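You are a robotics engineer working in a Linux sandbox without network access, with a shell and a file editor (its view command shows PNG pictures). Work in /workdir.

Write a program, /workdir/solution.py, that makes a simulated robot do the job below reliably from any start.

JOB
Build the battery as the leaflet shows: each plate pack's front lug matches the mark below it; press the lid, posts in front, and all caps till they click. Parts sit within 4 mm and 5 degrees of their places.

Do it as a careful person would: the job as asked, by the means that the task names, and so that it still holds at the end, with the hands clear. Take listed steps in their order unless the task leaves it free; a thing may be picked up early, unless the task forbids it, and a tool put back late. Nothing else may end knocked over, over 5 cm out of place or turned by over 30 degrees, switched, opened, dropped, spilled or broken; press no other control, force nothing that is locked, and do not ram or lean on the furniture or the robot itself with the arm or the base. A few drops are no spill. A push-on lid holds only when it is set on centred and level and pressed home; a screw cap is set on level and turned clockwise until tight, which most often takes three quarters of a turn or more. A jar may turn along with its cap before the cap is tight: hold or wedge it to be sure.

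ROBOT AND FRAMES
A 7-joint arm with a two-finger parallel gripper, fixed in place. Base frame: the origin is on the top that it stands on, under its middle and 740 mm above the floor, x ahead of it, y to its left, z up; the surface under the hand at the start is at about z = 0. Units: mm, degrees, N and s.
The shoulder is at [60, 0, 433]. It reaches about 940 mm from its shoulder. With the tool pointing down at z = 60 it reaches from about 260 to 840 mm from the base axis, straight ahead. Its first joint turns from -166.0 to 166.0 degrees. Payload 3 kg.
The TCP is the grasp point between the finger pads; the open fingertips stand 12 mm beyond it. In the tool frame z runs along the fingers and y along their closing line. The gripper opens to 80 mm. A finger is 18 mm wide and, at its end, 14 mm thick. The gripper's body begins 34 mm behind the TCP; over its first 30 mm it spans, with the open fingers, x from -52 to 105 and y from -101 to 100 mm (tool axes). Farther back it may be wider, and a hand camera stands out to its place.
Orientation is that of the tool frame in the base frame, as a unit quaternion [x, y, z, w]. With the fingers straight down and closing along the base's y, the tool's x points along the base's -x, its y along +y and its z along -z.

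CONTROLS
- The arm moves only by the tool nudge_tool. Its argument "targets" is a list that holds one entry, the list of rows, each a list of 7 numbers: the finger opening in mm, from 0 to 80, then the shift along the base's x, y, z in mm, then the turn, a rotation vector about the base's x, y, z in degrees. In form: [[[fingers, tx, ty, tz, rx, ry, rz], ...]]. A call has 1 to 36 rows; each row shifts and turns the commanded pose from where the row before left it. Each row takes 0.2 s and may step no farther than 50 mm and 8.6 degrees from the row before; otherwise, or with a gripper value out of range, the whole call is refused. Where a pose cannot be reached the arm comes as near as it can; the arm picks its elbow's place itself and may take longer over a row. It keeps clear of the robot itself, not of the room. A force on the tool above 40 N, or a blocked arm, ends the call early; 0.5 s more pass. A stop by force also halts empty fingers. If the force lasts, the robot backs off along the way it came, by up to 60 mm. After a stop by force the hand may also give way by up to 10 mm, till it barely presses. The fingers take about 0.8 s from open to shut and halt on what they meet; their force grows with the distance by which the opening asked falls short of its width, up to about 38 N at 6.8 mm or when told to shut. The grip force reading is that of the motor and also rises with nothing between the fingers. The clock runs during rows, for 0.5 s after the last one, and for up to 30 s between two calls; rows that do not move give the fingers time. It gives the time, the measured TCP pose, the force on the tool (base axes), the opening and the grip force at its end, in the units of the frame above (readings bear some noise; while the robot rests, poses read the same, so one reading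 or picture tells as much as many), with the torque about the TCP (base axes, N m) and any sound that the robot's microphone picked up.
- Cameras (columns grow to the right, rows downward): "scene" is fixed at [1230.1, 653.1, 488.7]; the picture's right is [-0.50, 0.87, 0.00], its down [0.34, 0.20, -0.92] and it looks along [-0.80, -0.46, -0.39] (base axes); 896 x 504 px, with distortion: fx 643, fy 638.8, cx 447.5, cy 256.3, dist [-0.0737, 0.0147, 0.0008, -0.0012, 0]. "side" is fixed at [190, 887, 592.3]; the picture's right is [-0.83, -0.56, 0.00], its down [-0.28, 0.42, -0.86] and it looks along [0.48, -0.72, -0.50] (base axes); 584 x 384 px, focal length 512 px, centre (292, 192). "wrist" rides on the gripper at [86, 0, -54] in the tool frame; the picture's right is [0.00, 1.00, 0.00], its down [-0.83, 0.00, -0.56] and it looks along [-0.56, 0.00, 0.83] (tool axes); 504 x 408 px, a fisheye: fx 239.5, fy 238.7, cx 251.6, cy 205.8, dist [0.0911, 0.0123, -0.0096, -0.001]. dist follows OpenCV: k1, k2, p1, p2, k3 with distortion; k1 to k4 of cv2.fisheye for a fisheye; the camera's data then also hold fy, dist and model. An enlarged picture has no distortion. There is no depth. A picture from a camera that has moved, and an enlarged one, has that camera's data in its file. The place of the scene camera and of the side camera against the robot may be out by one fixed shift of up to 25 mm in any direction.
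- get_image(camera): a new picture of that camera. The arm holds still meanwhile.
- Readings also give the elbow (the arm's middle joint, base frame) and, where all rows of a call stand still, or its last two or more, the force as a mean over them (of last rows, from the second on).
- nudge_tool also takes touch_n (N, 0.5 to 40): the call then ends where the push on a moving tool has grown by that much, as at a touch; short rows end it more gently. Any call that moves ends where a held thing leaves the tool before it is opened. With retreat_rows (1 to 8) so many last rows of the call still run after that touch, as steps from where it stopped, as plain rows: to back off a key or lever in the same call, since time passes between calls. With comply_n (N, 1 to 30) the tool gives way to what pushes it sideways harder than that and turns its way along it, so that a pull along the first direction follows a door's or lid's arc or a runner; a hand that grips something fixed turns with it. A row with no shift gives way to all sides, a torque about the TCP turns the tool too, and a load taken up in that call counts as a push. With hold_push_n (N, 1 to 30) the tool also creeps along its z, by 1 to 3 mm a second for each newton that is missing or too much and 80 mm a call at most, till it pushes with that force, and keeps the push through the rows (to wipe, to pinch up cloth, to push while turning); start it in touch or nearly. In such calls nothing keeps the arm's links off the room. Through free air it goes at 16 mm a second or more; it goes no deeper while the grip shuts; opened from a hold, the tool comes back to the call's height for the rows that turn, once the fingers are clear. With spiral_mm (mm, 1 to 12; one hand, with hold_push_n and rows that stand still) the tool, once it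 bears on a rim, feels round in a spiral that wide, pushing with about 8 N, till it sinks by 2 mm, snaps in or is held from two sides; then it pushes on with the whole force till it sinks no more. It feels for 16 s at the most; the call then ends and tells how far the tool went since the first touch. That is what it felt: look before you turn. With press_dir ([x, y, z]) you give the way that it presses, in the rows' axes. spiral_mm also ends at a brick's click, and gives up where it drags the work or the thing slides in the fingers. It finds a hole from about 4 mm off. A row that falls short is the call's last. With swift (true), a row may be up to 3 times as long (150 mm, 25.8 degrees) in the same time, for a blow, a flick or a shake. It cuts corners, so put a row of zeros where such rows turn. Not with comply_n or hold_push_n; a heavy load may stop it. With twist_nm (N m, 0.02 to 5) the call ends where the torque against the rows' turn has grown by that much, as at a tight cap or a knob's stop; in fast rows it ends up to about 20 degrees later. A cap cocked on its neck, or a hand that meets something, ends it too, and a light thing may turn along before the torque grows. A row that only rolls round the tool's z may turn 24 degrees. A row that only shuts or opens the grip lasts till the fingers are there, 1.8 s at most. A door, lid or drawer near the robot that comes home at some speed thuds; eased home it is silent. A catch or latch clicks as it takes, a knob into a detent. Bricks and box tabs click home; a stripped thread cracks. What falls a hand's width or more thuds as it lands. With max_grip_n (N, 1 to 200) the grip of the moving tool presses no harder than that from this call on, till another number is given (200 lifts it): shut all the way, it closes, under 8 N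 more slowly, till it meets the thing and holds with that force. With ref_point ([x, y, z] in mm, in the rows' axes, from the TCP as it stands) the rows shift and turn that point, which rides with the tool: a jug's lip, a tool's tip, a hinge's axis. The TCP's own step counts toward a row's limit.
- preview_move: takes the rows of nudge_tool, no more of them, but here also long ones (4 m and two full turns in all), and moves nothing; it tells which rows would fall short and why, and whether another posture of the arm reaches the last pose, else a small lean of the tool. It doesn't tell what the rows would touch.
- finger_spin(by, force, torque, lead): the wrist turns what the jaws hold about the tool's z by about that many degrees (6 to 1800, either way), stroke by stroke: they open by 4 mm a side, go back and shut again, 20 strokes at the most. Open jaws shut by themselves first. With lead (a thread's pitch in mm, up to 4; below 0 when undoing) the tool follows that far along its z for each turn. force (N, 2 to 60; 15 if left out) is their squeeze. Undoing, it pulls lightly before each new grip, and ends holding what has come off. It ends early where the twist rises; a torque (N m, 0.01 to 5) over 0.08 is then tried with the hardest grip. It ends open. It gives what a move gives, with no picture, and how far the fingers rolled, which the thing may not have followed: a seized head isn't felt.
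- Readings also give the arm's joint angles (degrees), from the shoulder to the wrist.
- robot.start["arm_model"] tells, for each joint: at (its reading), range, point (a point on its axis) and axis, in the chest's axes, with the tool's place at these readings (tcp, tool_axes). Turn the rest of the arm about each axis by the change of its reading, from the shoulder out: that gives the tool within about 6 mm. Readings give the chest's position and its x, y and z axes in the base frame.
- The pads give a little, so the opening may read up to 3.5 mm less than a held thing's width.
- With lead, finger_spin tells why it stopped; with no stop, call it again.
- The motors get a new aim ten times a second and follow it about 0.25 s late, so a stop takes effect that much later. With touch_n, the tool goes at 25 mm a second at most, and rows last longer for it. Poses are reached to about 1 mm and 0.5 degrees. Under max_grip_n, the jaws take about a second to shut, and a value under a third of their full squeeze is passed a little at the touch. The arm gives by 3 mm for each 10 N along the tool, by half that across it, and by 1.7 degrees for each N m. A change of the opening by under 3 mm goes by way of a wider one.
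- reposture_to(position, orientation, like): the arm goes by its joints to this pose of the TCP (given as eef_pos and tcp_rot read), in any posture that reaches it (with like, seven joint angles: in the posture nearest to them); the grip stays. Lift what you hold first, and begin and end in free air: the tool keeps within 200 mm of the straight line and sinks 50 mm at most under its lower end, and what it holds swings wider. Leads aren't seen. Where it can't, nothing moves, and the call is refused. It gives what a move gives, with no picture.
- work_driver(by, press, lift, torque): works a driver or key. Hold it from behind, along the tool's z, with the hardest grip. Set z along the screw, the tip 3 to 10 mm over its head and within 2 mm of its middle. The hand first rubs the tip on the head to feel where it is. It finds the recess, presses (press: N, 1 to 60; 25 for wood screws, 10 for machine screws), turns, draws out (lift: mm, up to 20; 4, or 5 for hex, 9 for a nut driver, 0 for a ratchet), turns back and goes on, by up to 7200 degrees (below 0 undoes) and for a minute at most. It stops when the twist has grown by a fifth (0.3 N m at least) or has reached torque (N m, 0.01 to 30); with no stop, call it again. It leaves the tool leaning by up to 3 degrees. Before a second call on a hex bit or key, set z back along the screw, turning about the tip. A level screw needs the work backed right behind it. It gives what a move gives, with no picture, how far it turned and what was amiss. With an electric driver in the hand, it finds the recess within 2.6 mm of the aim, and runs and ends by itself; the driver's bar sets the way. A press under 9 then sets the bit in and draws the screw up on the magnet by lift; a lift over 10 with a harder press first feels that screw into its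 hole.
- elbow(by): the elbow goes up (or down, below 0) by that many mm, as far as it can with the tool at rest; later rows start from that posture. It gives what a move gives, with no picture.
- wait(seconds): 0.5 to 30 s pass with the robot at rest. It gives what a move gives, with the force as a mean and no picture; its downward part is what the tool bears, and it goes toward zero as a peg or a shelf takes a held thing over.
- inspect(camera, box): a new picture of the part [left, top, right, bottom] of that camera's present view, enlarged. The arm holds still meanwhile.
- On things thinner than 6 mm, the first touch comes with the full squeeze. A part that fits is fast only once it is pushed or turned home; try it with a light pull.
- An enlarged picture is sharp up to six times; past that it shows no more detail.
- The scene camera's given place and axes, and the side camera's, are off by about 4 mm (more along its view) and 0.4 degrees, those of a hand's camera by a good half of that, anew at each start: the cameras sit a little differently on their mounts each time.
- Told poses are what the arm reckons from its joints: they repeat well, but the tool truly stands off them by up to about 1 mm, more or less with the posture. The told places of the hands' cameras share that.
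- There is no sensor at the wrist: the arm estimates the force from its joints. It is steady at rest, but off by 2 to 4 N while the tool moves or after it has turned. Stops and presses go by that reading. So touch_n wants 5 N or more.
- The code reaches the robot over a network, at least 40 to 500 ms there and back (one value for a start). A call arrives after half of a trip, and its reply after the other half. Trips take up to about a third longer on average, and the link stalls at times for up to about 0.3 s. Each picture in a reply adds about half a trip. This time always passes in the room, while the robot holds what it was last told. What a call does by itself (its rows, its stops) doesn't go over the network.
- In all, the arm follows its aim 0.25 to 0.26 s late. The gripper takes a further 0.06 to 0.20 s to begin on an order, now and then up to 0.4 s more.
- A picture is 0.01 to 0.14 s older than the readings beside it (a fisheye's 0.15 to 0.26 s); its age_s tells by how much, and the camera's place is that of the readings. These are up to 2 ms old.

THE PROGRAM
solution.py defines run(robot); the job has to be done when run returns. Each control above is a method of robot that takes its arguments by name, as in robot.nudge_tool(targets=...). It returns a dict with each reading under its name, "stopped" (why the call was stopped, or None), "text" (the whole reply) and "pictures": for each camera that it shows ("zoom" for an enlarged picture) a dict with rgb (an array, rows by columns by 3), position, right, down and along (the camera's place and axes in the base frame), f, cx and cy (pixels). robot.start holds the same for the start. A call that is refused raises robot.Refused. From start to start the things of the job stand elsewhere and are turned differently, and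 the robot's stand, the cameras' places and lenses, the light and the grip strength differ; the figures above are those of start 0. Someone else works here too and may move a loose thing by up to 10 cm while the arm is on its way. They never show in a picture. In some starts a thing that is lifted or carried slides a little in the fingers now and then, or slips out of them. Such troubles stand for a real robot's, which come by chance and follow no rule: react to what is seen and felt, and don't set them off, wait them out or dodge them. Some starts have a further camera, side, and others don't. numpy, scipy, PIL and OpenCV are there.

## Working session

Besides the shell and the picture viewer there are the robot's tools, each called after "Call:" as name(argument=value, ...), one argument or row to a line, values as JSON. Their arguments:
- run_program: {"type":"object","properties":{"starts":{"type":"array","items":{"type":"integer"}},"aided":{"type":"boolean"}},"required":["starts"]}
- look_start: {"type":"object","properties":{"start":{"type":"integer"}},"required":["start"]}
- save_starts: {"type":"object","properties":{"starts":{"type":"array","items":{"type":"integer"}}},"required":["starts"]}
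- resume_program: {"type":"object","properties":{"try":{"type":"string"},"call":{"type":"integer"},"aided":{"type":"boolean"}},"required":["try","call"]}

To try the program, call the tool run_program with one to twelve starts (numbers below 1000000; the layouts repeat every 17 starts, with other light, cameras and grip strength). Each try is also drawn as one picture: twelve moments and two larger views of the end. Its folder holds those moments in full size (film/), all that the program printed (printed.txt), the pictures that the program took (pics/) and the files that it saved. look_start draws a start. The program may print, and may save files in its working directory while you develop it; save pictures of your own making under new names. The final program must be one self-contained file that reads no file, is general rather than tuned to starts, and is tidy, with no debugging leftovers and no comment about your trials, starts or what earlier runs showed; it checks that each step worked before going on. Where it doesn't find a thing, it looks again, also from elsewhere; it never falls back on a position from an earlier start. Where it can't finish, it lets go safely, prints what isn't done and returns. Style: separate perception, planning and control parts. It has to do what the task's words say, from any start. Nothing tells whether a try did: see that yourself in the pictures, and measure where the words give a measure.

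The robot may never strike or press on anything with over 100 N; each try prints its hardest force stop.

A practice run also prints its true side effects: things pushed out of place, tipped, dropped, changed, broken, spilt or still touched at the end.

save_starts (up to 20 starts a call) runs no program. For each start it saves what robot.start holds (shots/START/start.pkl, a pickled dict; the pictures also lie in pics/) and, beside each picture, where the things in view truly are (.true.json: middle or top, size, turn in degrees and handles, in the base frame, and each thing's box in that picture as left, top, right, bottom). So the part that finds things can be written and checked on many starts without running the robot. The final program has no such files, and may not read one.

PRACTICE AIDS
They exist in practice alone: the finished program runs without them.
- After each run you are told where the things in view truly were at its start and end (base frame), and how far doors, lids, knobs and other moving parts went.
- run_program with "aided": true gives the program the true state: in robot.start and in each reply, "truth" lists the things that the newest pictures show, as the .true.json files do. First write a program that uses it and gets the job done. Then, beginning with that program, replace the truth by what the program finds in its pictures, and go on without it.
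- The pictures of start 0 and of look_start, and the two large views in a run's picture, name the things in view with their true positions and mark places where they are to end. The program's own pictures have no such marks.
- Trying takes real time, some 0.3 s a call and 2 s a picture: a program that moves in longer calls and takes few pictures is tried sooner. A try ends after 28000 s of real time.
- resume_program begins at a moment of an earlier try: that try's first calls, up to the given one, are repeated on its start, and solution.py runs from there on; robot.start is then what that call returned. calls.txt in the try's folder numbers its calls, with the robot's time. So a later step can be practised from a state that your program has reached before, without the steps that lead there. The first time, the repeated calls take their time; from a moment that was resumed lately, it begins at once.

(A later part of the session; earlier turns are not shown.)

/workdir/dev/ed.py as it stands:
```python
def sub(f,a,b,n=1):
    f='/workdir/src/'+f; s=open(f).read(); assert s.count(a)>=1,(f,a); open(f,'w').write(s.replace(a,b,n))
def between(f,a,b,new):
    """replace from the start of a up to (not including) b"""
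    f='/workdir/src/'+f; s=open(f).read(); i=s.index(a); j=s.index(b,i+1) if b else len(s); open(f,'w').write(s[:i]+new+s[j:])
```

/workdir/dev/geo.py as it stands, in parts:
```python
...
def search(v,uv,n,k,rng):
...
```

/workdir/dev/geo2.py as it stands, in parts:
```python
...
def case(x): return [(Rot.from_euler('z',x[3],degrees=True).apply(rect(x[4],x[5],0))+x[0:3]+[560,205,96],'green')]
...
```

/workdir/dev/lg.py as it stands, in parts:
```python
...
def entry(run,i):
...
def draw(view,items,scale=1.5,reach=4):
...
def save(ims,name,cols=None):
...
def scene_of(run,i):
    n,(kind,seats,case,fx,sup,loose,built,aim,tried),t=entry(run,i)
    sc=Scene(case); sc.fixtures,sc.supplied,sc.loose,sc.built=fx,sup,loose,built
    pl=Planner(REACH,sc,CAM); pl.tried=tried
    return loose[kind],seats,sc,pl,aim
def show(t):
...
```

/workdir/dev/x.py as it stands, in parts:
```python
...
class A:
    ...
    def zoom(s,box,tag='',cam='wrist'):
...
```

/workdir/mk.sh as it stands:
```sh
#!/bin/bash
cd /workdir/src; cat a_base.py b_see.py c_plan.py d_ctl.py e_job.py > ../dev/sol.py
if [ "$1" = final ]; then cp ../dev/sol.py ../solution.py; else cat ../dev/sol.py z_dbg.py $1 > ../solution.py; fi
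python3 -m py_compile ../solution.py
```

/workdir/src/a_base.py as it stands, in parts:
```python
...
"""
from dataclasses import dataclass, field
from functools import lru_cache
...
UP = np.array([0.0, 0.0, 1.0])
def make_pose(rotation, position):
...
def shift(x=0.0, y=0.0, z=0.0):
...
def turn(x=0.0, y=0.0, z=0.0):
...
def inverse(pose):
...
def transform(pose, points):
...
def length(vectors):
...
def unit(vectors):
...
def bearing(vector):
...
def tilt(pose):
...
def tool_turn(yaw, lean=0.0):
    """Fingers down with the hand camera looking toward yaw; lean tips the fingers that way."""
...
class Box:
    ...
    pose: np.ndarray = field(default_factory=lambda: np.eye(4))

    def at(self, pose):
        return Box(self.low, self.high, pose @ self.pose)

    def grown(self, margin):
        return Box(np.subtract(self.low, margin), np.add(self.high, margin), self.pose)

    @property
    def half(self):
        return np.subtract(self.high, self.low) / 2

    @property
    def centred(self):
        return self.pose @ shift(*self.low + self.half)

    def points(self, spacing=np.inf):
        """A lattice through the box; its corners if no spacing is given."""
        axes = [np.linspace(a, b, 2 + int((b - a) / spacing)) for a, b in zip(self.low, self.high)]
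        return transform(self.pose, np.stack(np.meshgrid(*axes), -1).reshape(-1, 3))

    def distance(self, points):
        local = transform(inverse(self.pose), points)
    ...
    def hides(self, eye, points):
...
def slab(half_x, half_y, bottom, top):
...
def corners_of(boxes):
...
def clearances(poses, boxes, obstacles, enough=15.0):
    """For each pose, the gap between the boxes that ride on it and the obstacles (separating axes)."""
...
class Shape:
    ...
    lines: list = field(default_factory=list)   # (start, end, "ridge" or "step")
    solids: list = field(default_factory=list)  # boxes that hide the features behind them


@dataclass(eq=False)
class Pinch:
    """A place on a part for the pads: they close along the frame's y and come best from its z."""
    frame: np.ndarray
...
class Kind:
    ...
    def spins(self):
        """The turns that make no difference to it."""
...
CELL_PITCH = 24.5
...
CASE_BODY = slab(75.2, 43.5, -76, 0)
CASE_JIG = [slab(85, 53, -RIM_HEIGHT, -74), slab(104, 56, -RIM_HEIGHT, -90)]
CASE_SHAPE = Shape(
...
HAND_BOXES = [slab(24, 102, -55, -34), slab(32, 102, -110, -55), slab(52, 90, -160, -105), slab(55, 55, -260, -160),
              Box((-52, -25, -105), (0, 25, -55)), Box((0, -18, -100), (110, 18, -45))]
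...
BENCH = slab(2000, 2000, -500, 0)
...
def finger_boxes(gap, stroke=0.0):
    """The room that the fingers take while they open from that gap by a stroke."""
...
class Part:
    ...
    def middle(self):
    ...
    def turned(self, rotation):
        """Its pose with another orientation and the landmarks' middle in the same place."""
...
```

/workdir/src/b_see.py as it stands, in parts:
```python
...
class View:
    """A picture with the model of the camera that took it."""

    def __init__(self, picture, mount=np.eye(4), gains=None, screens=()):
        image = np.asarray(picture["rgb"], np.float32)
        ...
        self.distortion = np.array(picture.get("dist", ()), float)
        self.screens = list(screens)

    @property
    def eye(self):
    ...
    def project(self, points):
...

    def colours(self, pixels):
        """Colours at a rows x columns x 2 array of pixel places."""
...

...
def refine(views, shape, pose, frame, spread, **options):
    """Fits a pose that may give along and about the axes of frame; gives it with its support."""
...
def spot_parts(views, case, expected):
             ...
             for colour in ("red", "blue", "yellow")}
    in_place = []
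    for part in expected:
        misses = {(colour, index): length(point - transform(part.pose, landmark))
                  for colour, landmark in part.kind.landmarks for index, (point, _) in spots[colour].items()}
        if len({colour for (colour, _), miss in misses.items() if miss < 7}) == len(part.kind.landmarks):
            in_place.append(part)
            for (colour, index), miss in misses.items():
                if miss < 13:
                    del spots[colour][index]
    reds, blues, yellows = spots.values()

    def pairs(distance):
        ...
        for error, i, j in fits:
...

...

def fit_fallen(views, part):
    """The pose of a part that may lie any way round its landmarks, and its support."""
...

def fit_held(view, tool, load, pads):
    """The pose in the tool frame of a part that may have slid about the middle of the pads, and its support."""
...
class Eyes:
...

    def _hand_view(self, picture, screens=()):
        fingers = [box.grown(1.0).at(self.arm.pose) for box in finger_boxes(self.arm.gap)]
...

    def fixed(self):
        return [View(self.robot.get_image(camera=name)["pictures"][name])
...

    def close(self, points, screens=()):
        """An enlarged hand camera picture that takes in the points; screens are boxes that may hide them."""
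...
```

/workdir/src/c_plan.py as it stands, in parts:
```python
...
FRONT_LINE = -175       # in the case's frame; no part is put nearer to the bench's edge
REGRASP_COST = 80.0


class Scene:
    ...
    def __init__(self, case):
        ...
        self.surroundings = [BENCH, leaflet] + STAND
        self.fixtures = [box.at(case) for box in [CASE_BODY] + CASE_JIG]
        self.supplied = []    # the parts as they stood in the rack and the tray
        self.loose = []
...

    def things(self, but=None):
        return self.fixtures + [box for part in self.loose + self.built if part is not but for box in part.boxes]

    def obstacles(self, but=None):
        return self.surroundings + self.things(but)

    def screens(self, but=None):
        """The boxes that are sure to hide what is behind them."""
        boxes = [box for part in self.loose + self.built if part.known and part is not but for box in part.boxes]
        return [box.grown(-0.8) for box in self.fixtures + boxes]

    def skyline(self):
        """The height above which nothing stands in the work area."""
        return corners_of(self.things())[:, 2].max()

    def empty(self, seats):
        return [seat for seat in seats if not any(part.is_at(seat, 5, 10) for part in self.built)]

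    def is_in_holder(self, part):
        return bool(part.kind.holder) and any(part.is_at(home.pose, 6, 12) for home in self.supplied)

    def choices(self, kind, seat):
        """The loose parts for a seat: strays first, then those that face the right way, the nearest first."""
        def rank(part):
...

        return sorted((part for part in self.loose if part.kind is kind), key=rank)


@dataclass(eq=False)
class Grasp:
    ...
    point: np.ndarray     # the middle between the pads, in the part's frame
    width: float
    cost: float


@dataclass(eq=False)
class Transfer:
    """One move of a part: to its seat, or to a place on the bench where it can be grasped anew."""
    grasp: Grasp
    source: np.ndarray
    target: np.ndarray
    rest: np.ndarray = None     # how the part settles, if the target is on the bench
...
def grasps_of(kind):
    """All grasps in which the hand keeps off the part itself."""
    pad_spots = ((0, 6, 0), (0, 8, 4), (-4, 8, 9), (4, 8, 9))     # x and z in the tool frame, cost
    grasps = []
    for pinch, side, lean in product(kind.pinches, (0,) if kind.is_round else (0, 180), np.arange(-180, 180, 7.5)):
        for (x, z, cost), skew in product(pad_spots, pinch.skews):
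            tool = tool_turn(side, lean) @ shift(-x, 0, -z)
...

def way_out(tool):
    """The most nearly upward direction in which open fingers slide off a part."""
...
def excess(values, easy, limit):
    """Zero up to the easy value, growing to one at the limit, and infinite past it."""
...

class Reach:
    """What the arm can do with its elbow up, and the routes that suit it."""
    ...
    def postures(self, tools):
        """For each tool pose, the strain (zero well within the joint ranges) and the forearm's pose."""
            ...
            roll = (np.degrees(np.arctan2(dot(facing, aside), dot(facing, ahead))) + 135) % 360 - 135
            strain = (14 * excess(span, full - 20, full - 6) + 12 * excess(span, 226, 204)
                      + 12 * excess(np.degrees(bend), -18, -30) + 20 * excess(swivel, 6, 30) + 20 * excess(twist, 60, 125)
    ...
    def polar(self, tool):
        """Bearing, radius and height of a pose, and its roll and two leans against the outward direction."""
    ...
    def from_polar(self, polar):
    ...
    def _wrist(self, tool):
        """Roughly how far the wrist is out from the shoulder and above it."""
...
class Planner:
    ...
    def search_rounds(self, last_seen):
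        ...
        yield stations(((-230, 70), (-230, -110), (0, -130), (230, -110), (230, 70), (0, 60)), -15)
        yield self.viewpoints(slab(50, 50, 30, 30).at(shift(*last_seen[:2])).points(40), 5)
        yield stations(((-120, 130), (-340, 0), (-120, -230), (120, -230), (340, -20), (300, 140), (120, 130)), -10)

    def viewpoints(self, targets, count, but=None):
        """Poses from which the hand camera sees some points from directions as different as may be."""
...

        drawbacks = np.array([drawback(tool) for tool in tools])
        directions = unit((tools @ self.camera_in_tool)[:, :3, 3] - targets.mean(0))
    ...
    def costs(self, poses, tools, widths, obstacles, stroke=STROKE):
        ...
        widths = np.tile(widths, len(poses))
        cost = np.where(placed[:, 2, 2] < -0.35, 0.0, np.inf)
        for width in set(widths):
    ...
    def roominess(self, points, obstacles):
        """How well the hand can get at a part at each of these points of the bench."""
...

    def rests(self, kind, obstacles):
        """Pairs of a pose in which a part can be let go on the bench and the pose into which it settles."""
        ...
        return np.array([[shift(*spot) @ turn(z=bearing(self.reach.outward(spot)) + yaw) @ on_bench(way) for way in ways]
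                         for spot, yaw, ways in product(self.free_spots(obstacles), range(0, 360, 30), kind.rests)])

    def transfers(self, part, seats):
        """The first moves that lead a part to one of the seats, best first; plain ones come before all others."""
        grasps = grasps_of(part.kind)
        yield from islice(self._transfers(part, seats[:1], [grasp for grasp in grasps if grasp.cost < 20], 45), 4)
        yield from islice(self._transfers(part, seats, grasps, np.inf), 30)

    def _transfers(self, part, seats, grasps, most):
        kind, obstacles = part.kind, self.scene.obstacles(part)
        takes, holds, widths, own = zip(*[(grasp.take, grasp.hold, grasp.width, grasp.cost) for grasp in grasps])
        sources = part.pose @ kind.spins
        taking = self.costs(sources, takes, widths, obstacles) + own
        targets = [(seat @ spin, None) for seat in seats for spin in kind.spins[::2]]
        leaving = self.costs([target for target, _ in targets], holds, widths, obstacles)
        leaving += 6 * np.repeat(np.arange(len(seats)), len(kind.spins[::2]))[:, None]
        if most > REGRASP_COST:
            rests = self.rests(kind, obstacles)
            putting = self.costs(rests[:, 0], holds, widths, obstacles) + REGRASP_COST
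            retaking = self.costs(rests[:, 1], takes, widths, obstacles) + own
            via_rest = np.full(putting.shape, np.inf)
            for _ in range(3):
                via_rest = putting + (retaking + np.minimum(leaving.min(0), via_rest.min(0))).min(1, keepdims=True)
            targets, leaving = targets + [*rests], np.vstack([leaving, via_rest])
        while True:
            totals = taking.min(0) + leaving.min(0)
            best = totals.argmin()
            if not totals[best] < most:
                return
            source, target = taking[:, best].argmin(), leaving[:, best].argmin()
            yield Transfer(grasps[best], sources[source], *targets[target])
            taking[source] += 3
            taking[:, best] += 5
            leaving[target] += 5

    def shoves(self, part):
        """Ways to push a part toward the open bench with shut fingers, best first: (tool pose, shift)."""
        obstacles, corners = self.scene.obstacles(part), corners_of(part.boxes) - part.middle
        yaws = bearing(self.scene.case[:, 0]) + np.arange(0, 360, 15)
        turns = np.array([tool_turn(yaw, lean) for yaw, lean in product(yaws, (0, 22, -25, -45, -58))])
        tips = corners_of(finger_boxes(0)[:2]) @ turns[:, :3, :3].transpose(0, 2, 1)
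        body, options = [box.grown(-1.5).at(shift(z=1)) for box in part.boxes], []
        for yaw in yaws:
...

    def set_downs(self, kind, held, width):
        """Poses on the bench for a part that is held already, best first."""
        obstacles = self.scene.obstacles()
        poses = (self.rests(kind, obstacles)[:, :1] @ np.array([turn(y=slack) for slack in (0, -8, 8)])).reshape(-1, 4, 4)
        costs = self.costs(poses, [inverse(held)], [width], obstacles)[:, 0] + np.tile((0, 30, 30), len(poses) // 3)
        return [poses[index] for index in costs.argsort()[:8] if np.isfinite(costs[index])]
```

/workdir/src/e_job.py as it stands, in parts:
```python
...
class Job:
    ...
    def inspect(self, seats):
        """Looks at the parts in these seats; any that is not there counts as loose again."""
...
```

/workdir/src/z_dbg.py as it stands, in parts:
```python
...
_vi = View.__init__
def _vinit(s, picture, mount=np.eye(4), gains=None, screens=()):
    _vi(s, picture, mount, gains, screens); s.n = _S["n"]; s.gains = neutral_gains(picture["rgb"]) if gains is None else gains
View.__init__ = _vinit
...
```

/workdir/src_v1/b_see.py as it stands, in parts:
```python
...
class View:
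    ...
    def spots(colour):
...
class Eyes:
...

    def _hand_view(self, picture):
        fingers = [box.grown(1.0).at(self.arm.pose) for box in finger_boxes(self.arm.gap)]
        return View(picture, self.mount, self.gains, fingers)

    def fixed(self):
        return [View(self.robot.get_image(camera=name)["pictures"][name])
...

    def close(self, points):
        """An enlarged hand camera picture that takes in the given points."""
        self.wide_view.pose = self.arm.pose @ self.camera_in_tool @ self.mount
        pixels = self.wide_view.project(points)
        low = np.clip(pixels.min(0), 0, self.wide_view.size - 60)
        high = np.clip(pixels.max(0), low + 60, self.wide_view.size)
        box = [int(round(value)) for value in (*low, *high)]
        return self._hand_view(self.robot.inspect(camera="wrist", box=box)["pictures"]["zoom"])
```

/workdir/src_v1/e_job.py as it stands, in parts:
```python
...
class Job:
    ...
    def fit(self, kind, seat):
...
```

```bash
cd /workdir; cp -r src src_v2; cat > dev/e1.py <<'EOF'
from ed import *
# ---- base
sub('a_base.py','from dataclasses import','from copy import copy\nfrom dataclasses import')
sub('a_base.py','''CASE_JIG = [''','''CASE_WALLS = ([slab(0.8, 43, -76, 0).at(shift(x=x)) for x in np.arange(-3, 4) * CELL_PITCH]
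              + [slab(75, 1, -76, 0).at(shift(y=y)) for y in (-42, 42)])
CASE_JIG = [''')
sub('a_base.py','''    solids: list = field(default_factory=list)  # boxes that hide the features behind them
''','''    solids: list = field(default_factory=list)  # boxes that hide the features behind them

    @property
    def corners(self):
        return np.vstack([corners for corners, _ in self.outlines])
''')
sub('a_base.py','''    @property
    def landmark(self):
        return transform(self.pose, [point for _, point in self.kind.landmarks]).mean(0)
''','''    @property
    def landmarks(self):
        return transform(self.pose, [point for _, point in self.kind.landmarks])

    @property
    def landmark(self):
        return self.landmarks.mean(0)
''')
# ---- perception
sub('b_see.py','mount=np.eye(4), gains=None, screens=()):','mount=np.eye(4), gains=None):')
sub('b_see.py','''        self.screens = list(screens)
''','''        self.screens = []     # boxes that hide what is behind them
''')
sub('b_see.py','''    def colours(self, pixels):''','''    def screened(self, boxes):
        """The same view with those of the boxes that are in the picture as further screens."""
        view = copy(self)
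        outlines = [self.project(box.points()) for box in boxes]
        view.screens = self.screens + [box for box, pixels in zip(boxes, outlines)
                                       if (pixels.max(0) > 0).all() and (pixels.min(0) < self.size).all()]
        return view

    def colours(self, pixels):''')
between('b_see.py','    in_place = []\n','    reds, blues, yellows','''    in_place = []
    for part in expected:
        misses = {(colour, index): length(point - transform(part.pose, landmark))
                  for colour, landmark in part.kind.landmarks for index, (point, _) in spots[colour].items()}
        shown = {colour for (colour, _), miss in misses.items() if miss < 7}
        if len(shown) == len(part.kind.landmarks) or (part.known and min(misses.values(), default=np.inf) < 4):
            in_place.append(part)
            for (colour, index), miss in misses.items():
                if colour in shown and miss < 13:
                    del spots[colour][index]
''')
between('b_see.py','def fit_fallen','def fit_held','''def fit_fallen(views, part, solids):
    """The pose of a part that may lie any way round its landmarks, among some solid boxes, and its support."""
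    kind, frame = part.kind, shift(*part.landmark)
    if kind.is_round:
        ways = [turn(z=yaw) @ turn(y=slope) for slope, count in ((0, 1), (45, 6), (90, 12), (135, 6), (180, 1))
                for yaw in np.arange(count) * 360 / count]
    else:
        ways = [turn(*angle * unit(np.subtract(*part.landmarks))) @ part.pose for angle in range(0, 360, 10)]
    guesses = [(part.turned(turn(z=bearing(part.pose[:, 0]))), 0)] + [(part.turned(way), 10) for way in ways]
    fits = []
    for guess, give in guesses:
        if transform(guess, corners_of(kind.solids))[:, 2].min() > -14:
            pose, support = refine(views, kind.shape, guess, frame, (4, 4, 4, give, give, 10), reaches=(20, 10, 5, 3))
            is_buried = clearances(pose[None], [kind.solids[0].grown(-2.5)], solids)[0] < 0
            fits.append((support + 0.06 * (give == 0) - 0.25 * is_buried, pose, support))
    _, pose, support = max(fits, key=lambda fit: fit[0], default=(0, part.pose, 0.0))
    if kind.is_round:
        pose = Part(kind, pose).turned(turn(z=bearing(pose[:, 2])) @ turn(y=tilt(pose)))
    return pose, support


''')
between('b_see.py','    def _hand_view','    def fixed','''    def _hand_view(self, picture):
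        fingers = [box.grown(1.0).at(self.arm.pose) for box in finger_boxes(self.arm.gap)]
        return View(picture, self.mount, self.gains).screened(fingers)

''')
between('b_see.py','    def close(self',None,'''    def close(self, points):
        """An enlarged hand camera picture that takes in the points."""
        self.wide_view.pose = self.arm.pose @ self.camera_in_tool @ self.mount
        pixels = self.wide_view.project(points)
        low = np.clip(pixels.min(0), 0, self.wide_view.size - 60)
        high = np.clip(pixels.max(0), low + 60, self.wide_view.size)
        box = [int(round(value)) for value in (*low, *high)]
        return self._hand_view(self.robot.inspect(camera="wrist", box=box)["pictures"]["zoom"])


''')
sub('z_dbg.py','def _vinit(s, picture, mount=np.eye(4), gains=None, screens=()):\n    _vi(s, picture, mount, gains, screens)','def _vinit(s, picture, mount=np.eye(4), gains=None):\n    _vi(s, picture, mount, gains)')
# ---- planning
sub('c_plan.py','12 * excess(span, 226, 204)','30 * excess(span.min(1, keepdims=True), 240, 212)')
sub('c_plan.py','cost = np.where(placed[:, 2, 2] < -0.35, 0.0, np.inf)','cost = 50 * excess(placed[:, 2, 2], -1, -0.35) ** 2')
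EOF
cd dev; python3 e1.py; cd ..; ./mk.sh; grep -E "CHOSE|NOPLAN" runs/015_start10/printed.txt | head -8 | cut -c1-200; python3 -c "
from PIL import Image; import glob
print({Image.open(f).size for f in glob.glob('/workdir/runs/015_start15/pics/*zoom.png')[:12]})"
```

```text
CHOSE[7] (0s) plate pack at [-175.  101.   57.] tilt 0 to 0 w45.8 p[ 0.  0. 92.] cost 0 take [687. 104.   4.   0.  -0.] seat [475. 110.  -6.  -0.  -0.]
CHOSE[12] (0s) plate pack at [-226.  101.   57.] tilt 0 to 0 w45.8 p[ 0.  0. 92.] cost 0 take [738. 104.   4.   0.  -0.] seat [524. 110.  -5.  -0.  -0.]
CHOSE[17] (0s) plate pack at [-274.  101.   57.] tilt 0 to 0 w45.8 p[ 0.  0. 92.] cost 8 take [785. 106.   4.   1.  -7.] seat [572. 112.  -5.  -1.  -7.]
CHOSE[25] (0s) plate pack at [175. 101.  57.] tilt 0 to 0 w45.8 p[ 0.  0. 92.] cost 0 take [339. 104.   9.   0.  -0.] seat [451. 110.  -6.  -0.  -0.]
CHOSE[30] (0s) plate pack at [55.  1. 63.] tilt 8 to -7 w45.8 p[ 0.  0. 92.] cost 4 take [451. 112.  -7.  -2.  -7.] seat [451. 112.  -6.  -0.  -0.]
CHOSE[35] (0s) plate pack at [224. 102.  57.] tilt 0 to 0 w45.8 p[ 0.  0. 92.] cost 0 take [291. 104.  11.   0.  -0.] seat [500. 110.  -5.  -0.  -0.]
CHOSE[40] (0s) plate pack at [275. 101.  57.] tilt 0 to 0 w45.8 p[ 0.  0. 92.] cost 8 take [242. 106.  13.  -2.   7.] seat [550. 112.  -5.   1.   7.]
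CHOSE[43] (0s) plate pack at [275. 101.  58.] tilt 0 to 0 w45.8 p[ 0.  0. 92.] cost 8 take [242. 107.  13.  -2.   7.] seat [550. 112.  -5.   1.   7.]
{(504, 504)}
```

```bash
cd /workdir; awk '/CHOSE\[40\]/{f=1} f{print; n++} n>9{exit}' runs/015_start10/printed.txt | cut -c1-170; ls -d runs/*start10; cat > dev/t1.py <<'EOF'
from lg import *
p,seats,sc,pl,aim=scene_of((15,10),40)
for t in islice(pl.transfers(p,seats),5):
    print(show(t)); take=t.source@t.grasp.take
    print(length(REACH._wrist(take)), length(REACH._wrist(shift(z=32)@take)))
EOF
cd dev; python3 t1.py
```

```text
CHOSE[40] (0s) plate pack at [275. 101.  57.] tilt 0 to 0 w45.8 p[ 0.  0. 92.] cost 8 take [242. 106.  13.  -2.   7.] seat [550. 112.  -5.   1.   7.]
  #151 t246.4 nudge n13 [-0.0, -259.2, 176.1] F[-0.9, 1.6, 0.3] g55.9/0.0 q[-58, -7, -52, 173, -25, 19, 5] e[11, -43, 753]   
  #152 t247.2 repos n0 [-0.1, -259.3, 176.1] F[-0.6, 1.5, 0.2] g55.9/0.1 q[-58, -7, -51, 173, -25, 19, 5] e[11, -43, 753]   
fit_resting[41] @153 (0.0s) views 1 support 0.95 plate pack mid [   4.8 -234.7   57.7] yaw -90.2 tilt 0.0 | ERR [-0.2  0.3  0.7] true yaw -90.0 tilt 0
  #154 t248.3 nudge n3 [0.8, -252.0, 165.0] F[-0.4, -0.3, 0.1] g55.9/0.1 q[-34, -6, -79, 173, -34, 17, 11] e[-3, -54, 749]   {'out of reach, approached as far as the arm 
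   aimerr [ -4.  -16.2  26.    0.    0.1   0.1]
setback: the arm fell short
  #155 t250.1 nudge n6 [0.6, -252.1, 189.7] F[-0.8, 0.5, -0.9] g55.9/0.2 q[-49, -18, -67, 173, -46, 29, 18] e[-45, 6, 741]   
  #156 t254.2 nudge n18 [35.9, -689.3, 299.4] F[0.1, 0.7, 0.1] g55.9/0.1 q[57, -53, -131, 70, -35, 86, 16] e[-42, -274, 576]   
  #157 t259.6 repos n0 [35.4, -689.5, 300.1] F[0.0, 1.8, -0.8] g55.9/0.0 q[-90, 42, -2, 71, 1, 80, -1] e[54, -276, 608]   
runs/006_start10
runs/007_start10
runs/015_start10
w45.8 p[ 0.  0. 95.] cost 20 take [-103.  243.  107.   13.   -5.   22.] seat [-85. 551. 113.  -5.   2.  22.]
259.75889047606233 248.86782868123066
w45.8 p[ 0.  0. 92.] cost 18 take [-103.  244.  105.   13.   -5.   22.] seat [-85. 552. 111.  -5.   2.  22.]
260.9114356106257 249.92384967462363
w45.8 p[ 0.  0. 95.] cost 20 take [-103.  243.  107.   13.   -5.   22.] seat [-85. 551. 113.  -5.   2.  22.]
259.75889047606233 248.86782868123066
w45.8 p[ 0.  0. 95.] cost 20 take [-103.  243.  107.   13.   -5.   22.] seat [-85. 551. 113.  -5.   2.  22.]
259.75889047606233 248.86782868123066
w45.8 p[ 0.  0. 92.] cost 22 take [-103.  240.  107.   13.   -5.   22.] seat [-85. 548. 113.  -5.   2.  22.]
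256.94418421968396 245.97470937515965
```

```bash
cd /workdir; grep -H "fit_fallen.*post cap" runs/01[345]_start*/printed.txt | cut -c1-200; cat > dev/t1.py <<'EOF'
from lg import *
n,(views,part),t=entry((15,8),42)
pose,s=fit_fallen(views,part,[BENCH])
print(s,tilt(pose))
flip=Part(part.kind,pose).turned(pose@turn(x=180))
print(refine(views,part.kind.shape,flip,shift(*part.landmark),(4,4,4,10,10,10),reaches=(10,5,3))[1])
save([draw(v,[(part.kind.shape,pose)],0.9) for v in views],'v1.png')
EOF
cd dev; python3 t1.py
```

```text
runs/015_start14/printed.txt:fit_fallen[32] @133 (0.2s) support 0.00 plus post cap mid [590.4 207.8  84.4] yaw 0.0 tilt 0.0 | ERR [169.4  25.8  74.4] true yaw 158.0 tilt 0
runs/015_start8/printed.txt:fit_fallen[40] @163 (0.2s) support 0.00 plus post cap mid [426.1 212.9  10. ] yaw 0.0 tilt 0.0 | ERR [   4.1 -100.1    0. ] true yaw -175.0 tilt 90
runs/015_start8/printed.txt:fit_fallen[42] @177 (1.5s) support 0.97 plus post cap mid [422.4 314.2  10.6] yaw 95.1 tilt 92.0 | ERR [0.4 1.2 0.6] true yaw -175.0 tilt 90
0.9740932642487047 92.01885238353296
0.7614213197969543
```

View /workdir/pics/v1.png

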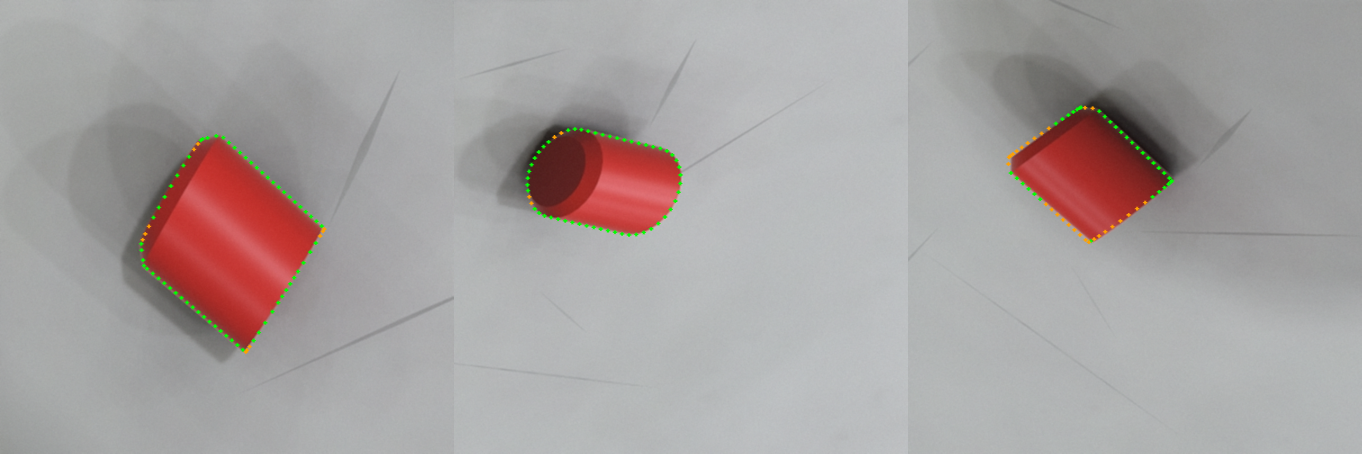

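```bash
cd /workdir; cat > dev/e2.py <<'EOF'
from ed import *
sub('b_see.py','''    guesses = [(part.turned(turn(z=bearing(part.pose[:, 0]))), 0)] + [(part.turned(way), 10) for way in ways]
    fits = []
    for guess, give in guesses:
''','''    level_ways = [turn(z=bearing(part.pose[:, 0])) @ turn(y=slope) for slope in (0, 180)]
    fits = []
    for way, give in [*product(level_ways, [0]), *product(ways, [10])]:
        guess = part.turned(way)
''')
# ---- scene
sub('c_plan.py','''        self.fixtures = [box.at(case) for box in [CASE_BODY] + CASE_JIG]
''','''        self.fixtures = [box.at(case) for box in CASE_JIG]
''')
between('c_plan.py','    def things(self','    def skyline','''    def things(self, but=None):
        parts = [part for part in self.loose + self.built if part is not but]
        return [CASE_BODY.at(self.case)] + self.fixtures + [box for part in parts for box in part.boxes]

    def obstacles(self, but=None):
        return self.surroundings + self.things(but)

    def solids(self, but=None, case_boxes=CASE_WALLS):
        """The boxes that are sure to be where they are thought to be."""
        parts = [part for part in self.loose + self.built if part.known and part is not but]
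        return [box.at(self.case) for box in case_boxes] + self.fixtures + [box for part in parts for box in part.boxes]

    def screens(self, but=None):
        """The boxes that are sure to hide what is behind them."""
        return [box.grown(-0.8) for box in self.solids(but, [CASE_BODY])]

    def is_covered(self, part, pose):
        """Tells whether another loose part lies in the way of a part that comes down to a pose."""
        others = [box for other in self.loose if other is not part for box in other.boxes]
        poses = np.array([shift(z=height) @ pose for height in range(10, 100, 10)])
        return bool(others) and clearances(poses, [box.grown(-1.5) for box in part.kind.solids], others).min() < 0

''')
sub('c_plan.py','''        return sorted((part for part in self.loose if part.kind is kind), key=rank)
''','''        return sorted((part for part in self.loose if part.kind is kind
                       and not (self.is_in_holder(part) and self.is_covered(part, part.pose))), key=rank)
''')
sub('c_plan.py','''    width: float
    cost: float


@dataclass(eq=False)
class Transfer''','''    width: float
    cost: float
    is_rough: bool = False    # the pads meet edges, so the part may turn between them

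    def fits(self, gap):
        return (6 if self.is_rough else self.width - 3.5) < gap < self.width + 2.5


@dataclass(eq=False)
class Transfer''')
sub('c_plan.py','''REGRASP_COST = 80.0
''','''REGRASP_COST = 80.0
PAD_SPOTS = ((0, 6, 0), (0, 8, 4), (-4, 8, 9), (4, 8, 9))     # x and z in the tool frame, cost
''')
sub('c_plan.py','''    pad_spots = ((0, 6, 0), (0, 8, 4), (-4, 8, 9), (4, 8, 9))     # x and z in the tool frame, cost
''','')
sub('c_plan.py','product(pad_spots,','product(PAD_SPOTS,')
sub('c_plan.py','''def way_out(tool):''','''def rough_grasps(part, yaw):
    """Grasps from above across the whole of a small part, closing along a yaw or at some angle to it."""
    corners, grasps = transform(part.pose, part.kind.shape.corners), []
    for angle, lean, (x, z, cost) in product(range(0, 360, 15), range(-48, 25, 8), PAD_SPOTS):
        rotation = tool_turn(yaw + angle, lean)
        spans = corners @ rotation[:3, 1]
        point = np.r_[(corners[spans.argmin()] + corners[spans.argmax()])[:2] / 2, part.middle[2]]
        tool = inverse(part.pose) @ shift(*point) @ rotation @ shift(-x, 0, -z)
        grasps.append(Grasp(tool, tool, transform(inverse(part.pose), point), round(np.ptp(spans)), cost, is_rough=True))
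    return grasps


def way_out(tool):''')
sub('c_plan.py','''        yield self.viewpoints(slab(50, 50, 30, 30).at(shift(*last_seen[:2])).points(40), 5)
''','''        patch = slab(50, 50, 30, 30).at(shift(*last_seen[:2])).points(40)
        yield self.viewpoints(patch, patch, 5)
''')
between('c_plan.py','    def viewpoints','        drawbacks = ','''    def viewpoints(self, targets, region, count, but=None):
        """Poses for pictures of a region in which some targets show from directions as different as may be."""
        heading, radius = self.reach.polar(shift(*targets.mean(0)))[:2]
        distance = 2.6 * length(region - region.mean(0)).max()
        heights = {self.scene.skyline() + 80, max(self.scene.skyline() + 80, targets[:, 2].mean() + 0.65 * distance)}
        tools = np.array([self.reach.from_polar((heading + np.degrees(aside / out), out, height, roll, 0, 0)) @ turn(y=lean)
                          for out, height in product({*np.clip(radius + np.arange(-160, 161, 80), 340, 760)}, heights)
                          for aside, roll, lean in product(range(-160, 161, 80), (-70, 0, 70, 140), (0, 15))])
        tools = tools[(self.reach.postures(tools)[0] < 8) & (clearances(tools, HAND_BOXES, self.scene.obstacles()) > 14)]
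        screens = [box.grown(-1) for box in self.scene.obstacles(but)]

        def drawback(tool):
            camera = tool @ self.camera_in_tool
            hand = [box.grown(4).at(tool) for box in finger_boxes(80) + HAND_BOXES[:1]]

            def unseen(points, boxes):
                hidden = np.any([box.hides(camera[:3, 3], points) for box in boxes], axis=0)
                return np.mean(hidden | (unit(points - camera[:3, 3]) @ camera[:3, 2] < 0.8))

            return (150 * unseen(targets, screens + hand) + 60 * unseen(region, hand)
                    + abs(length(targets.mean(0) - camera[:3, 3]) - distance) / 6 + abs(self.reach.polar(tool)[3]) / 14)

''')
between('c_plan.py','    def transfers(self','    def set_downs','''    def transfers(self, part, seats):
        """The first moves that lead a part to one of the seats, best first; plain ones come before all others."""
        grasps, seats = grasps_of(part.kind), [seat for seat in seats if not self.scene.is_covered(part, seat)]
        if seats:
            yield from islice(self._transfers(part, seats[:1], [grasp for grasp in grasps if grasp.cost < 20], 45), 4)
            yield from islice(self._transfers(part, seats, grasps, np.inf), 30)

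    def _transfers(self, part, seats, grasps, most):
        kind, obstacles = part.kind, self.scene.obstacles(part)
        takes, holds, widths, own = zip(*[(grasp.take, grasp.hold, grasp.width, grasp.cost) for grasp in grasps])
        sources = part.pose @ kind.spins
        taking = self.costs(sources, takes, widths, obstacles) + own
        targets = [(seat @ spin, None) for seat in seats for spin in kind.spins[::2]]
        leaving = self.costs([target for target, _ in targets], holds, widths, obstacles)
        leaving += 6 * np.repeat(np.arange(len(seats)), len(kind.spins[::2]))[:, None]
        if taking.min() + REGRASP_COST < most:
            rests = self.rests(kind, kind.rests, obstacles)
            putting = self.costs(rests[:, 0], holds, widths, obstacles) + REGRASP_COST
            retaking = self.costs(rests[:, 1], takes, widths, obstacles) + own
            via_rest = np.full(putting.shape, np.inf)
            for _ in range(3):
                via_rest = putting + (retaking + np.minimum(leaving.min(0), via_rest.min(0))).min(1, keepdims=True)
            targets, leaving = targets + [*rests], np.vstack([leaving, via_rest])
        return cheapest_transfers(grasps, sources, taking, targets, leaving, most)

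    def rescues(self, part):
        """Moves that take a small part out of a tight corner to the open bench just as it lies, best first."""
        obstacles, way = self.scene.obstacles(part), make_pose(part.pose[:3, :3], 0)
        grasps, rests = rough_grasps(part, bearing(self.scene.case[:, 0])), self.rests(part.kind, [(way, way)], obstacles)
        tools, widths, own = zip(*[(grasp.take, grasp.width, grasp.cost) for grasp in grasps])
        return islice(cheapest_transfers(grasps, [part.pose], self.costs([part.pose], tools, widths, obstacles) + own,
                                         rests, self.costs(rests[:, 0], tools, widths, obstacles), np.inf), 12)

    def free_run(self, part, ahead):
        """How far a part can slide in a direction before it runs into something."""
        poses = np.array([shift(*far * ahead) @ part.pose for far in range(0, 131, 10)])
        gaps = np.array([clearances(poses, [solid], [obstacle])
                         for solid, obstacle in product(part.kind.solids, self.scene.obstacles(part))])
        return 10 * np.append((gaps > np.minimum(gaps[:, :1], 0) - 2).all(0), False).argmin() - 10

    def shoves(self, part):
        """Ways to push a part toward the open bench with shut fingers, best first: (tool pose, shift)."""
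        obstacles, corners = self.scene.obstacles(part), corners_of(part.boxes) - part.middle
        yaws = bearing(self.scene.case[:, 0]) + np.arange(0, 360, 15)
        turns = np.array([tool_turn(yaw, lean) for yaw, lean in product(yaws, (0, 22, -25, -45))])
        tips = corners_of(finger_boxes(0)[:2]) @ turns[:, :3, :3].transpose(0, 2, 1)
        turns[:, :3, 3] = part.middle - 8 * turns[:, :3, 2]
        turns[:, 2, 3] = part.middle[2] + min(corners[:, 2].min() + 7, -3) - tips[:, :, 2].min(1)
        options = []
        for yaw in yaws:
            ahead, aside = turn(z=yaw)[:3, :2].T
            slant = 1 - abs(ahead @ part.pose[:3, :3]).max()
            for far, share in product(range(self.free_run(part, ahead), 20, -50), (0, -0.5, 0.5)):
                tools = shift(*share * (corners @ aside).max() * aside) @ turns
                touches = clearances(tools, finger_boxes(0), part.boxes) < 4
                while touches.any():
                    tools[touches, :3, 3] -= 3 * ahead
                    touches = clearances(tools, finger_boxes(0), part.boxes) < 4
                path = [shift(*stage * far * ahead) for stage in np.linspace(0, 1, 4)]
                costs = self.costs(path, tools, np.zeros(len(tools)), obstacles, stroke=0).max(0)
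                gain = self.roominess(part.middle + far * ahead[None], obstacles)[0]
                options.append((costs.min() + 60 * (abs(share) + slant) - gain, tools[costs.argmin()], far * ahead))
        return [(tool, way) for cost, tool, way in sorted(options, key=lambda option: option[0])[:12] if np.isfinite(cost)]

''')
sub('c_plan.py','''class Reach:''','''def cheapest_transfers(grasps, sources, taking, targets, leaving, most):
    """Transfers from costs by source and grasp and by target and grasp; each differs from those before it."""
    while True:
        totals = taking.min(0) + leaving.min(0)
        best = totals.argmin()
        if not totals[best] < most:
            return
        source, target = taking[:, best].argmin(), leaving[:, best].argmin()
        yield Transfer(grasps[best], sources[source], *targets[target])
        taking[source] += 3
        taking[:, best] += 5
        leaving[target] += 5


class Reach:''')
sub('c_plan.py','def rests(self, kind, obstacles):','def rests(self, kind, turns, obstacles):')
sub('c_plan.py','range(0, 360, 30), kind.rests)])','range(0, 360, 30), turns)])')
sub('c_plan.py','''        poses = (self.rests(kind, obstacles)[:, :1] @ np.array([turn(y=slack) for slack in (0, -8, 8)])).reshape(-1, 4, 4)
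''','''        slacks = np.array([turn(y=slack) for slack in (0, -8, 8)])
        poses = (self.rests(kind, kind.rests, obstacles)[:, :1] @ slacks).reshape(-1, 4, 4)
''')
EOF
cd dev; python3 e2.py; cd ..; ./mk.sh; sed -i 's/sc.fixtures,sc.supplied,sc.loose,sc.built=fx,sup,loose,built/sc.fixtures,sc.supplied,sc.loose,sc.built=fx[run[0]<16:],sup,loose,built/' dev/lg.py; grep -H NOPLAN runs/01[345]*/printed.txt | cut -c1-120
cat > dev/t1.py <<'EOF'
from lg import *
import time,re
for f in sorted(glob.glob('/workdir/runs/015*/printed.txt')):
  st=int(re.search(r'start(\d+)',f)[1])
  for l in open(f):
    if l.startswith('NOPLAN'):
        p,seats,sc,pl,aim=scene_of((15,st),int(re.search(r'\[(\d+)\]',l)[1])); print(st,l.strip()); t0=time.time()
        if p.kind.is_round:
            for t in islice(pl.rescues(p),1): print('  ',show(t))
        t1=time.time()
        for tool,way in pl.shoves(p)[:2]: print('   shove',(transform(inverse(sc.case),tool[:3,3])+96*UP).round(),REACH.polar(tool)[3:].round(),(way@sc.case[:3,:3]).round())
        print('   ',round(t1-t0),round(time.time()-t1))
EOF
cd dev; python3 t1.py
```

```text
runs/015_start7/printed.txt:NOPLAN[40] (12s) plate pack at [146. -12.  12.] tilt 89 to 84
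runs/015_start7/printed.txt:NOPLAN[43] (10s) plate pack at [146. -11.  13.] tilt 90 to 84
runs/015_start7/printed.txt:NOPLAN[45] (12s) plate pack at [146. -11.  13.] tilt 90 to 84
runs/015_start7/printed.txt:NOPLAN[47] (13s) plate pack at [146. -11.  13.] tilt 90 to 84
runs/015_start8/printed.txt:NOPLAN[83] (5s) vent cap at [254. -42.  26.] tilt 92 to -110
runs/015_start8/printed.txt:NOPLAN[87] (5s) vent cap at [249. -40.  25.] tilt 86 to -117
runs/015_start8/printed.txt:NOPLAN[91] (5s) vent cap at [302. -92.   8.] tilt 92 to 142
7 NOPLAN[40] (12s) plate pack at [146. -12.  12.] tilt 89 to 84
    0 4
7 NOPLAN[43] (10s) plate pack at [146. -11.  13.] tilt 90 to 84
   shove [146.  61.  20.] [-2. -0. -0.] [  -0. -130.    0.]
   shove [146.  61.  20.] [-2. -0. -0.] [ -0. -80.   0.]
    0 4
7 NOPLAN[45] (12s) plate pack at [146. -11.  13.] tilt 90 to 84
   shove [146.  61.  20.] [-2. -0. -0.] [  -0. -130.    0.]
   shove [146.  61.  20.] [-2. -0. -0.] [ -0. -80.   0.]
    0 3
7 NOPLAN[47] (13s) plate pack at [146. -11.  13.] tilt 90 to 84
   shove [146.  61.  20.] [-2. -0. -0.] [  -0. -130.    0.]
   shove [146.  61.  20.] [-2. -0. -0.] [ -0. -80.   0.]
    0 3
8 NOPLAN[83] (5s) vent cap at [254. -42.  26.] tilt 92 to -110
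    2 3
8 NOPLAN[87] (5s) vent cap at [249. -40.  25.] tilt 86 to -117
   shove [244.  -7.  34.] [-40.  -0.  -0.] [   0. -130.    0.]
   shove [244.  -7.  34.] [-40.  -0.  -0.] [  0. -80.   0.]
    1 4
8 NOPLAN[91] (5s) vent cap at [302. -92.   8.] tilt 92 to 142
   w26 p[ 0.    1.65 13.  ] cost 4 take [ 56. 361.  16.  34.   0.  -0.] REST 92 [ 57. 459.  16.  -0.   0.  -0.]
   shove [269. -93.  19.] [ 38. -15.  20.] [126. -34.   0.]
   shove [269. -92.  17.] [53.  0. -0.] [130.  -0.   0.]
    2 9
```

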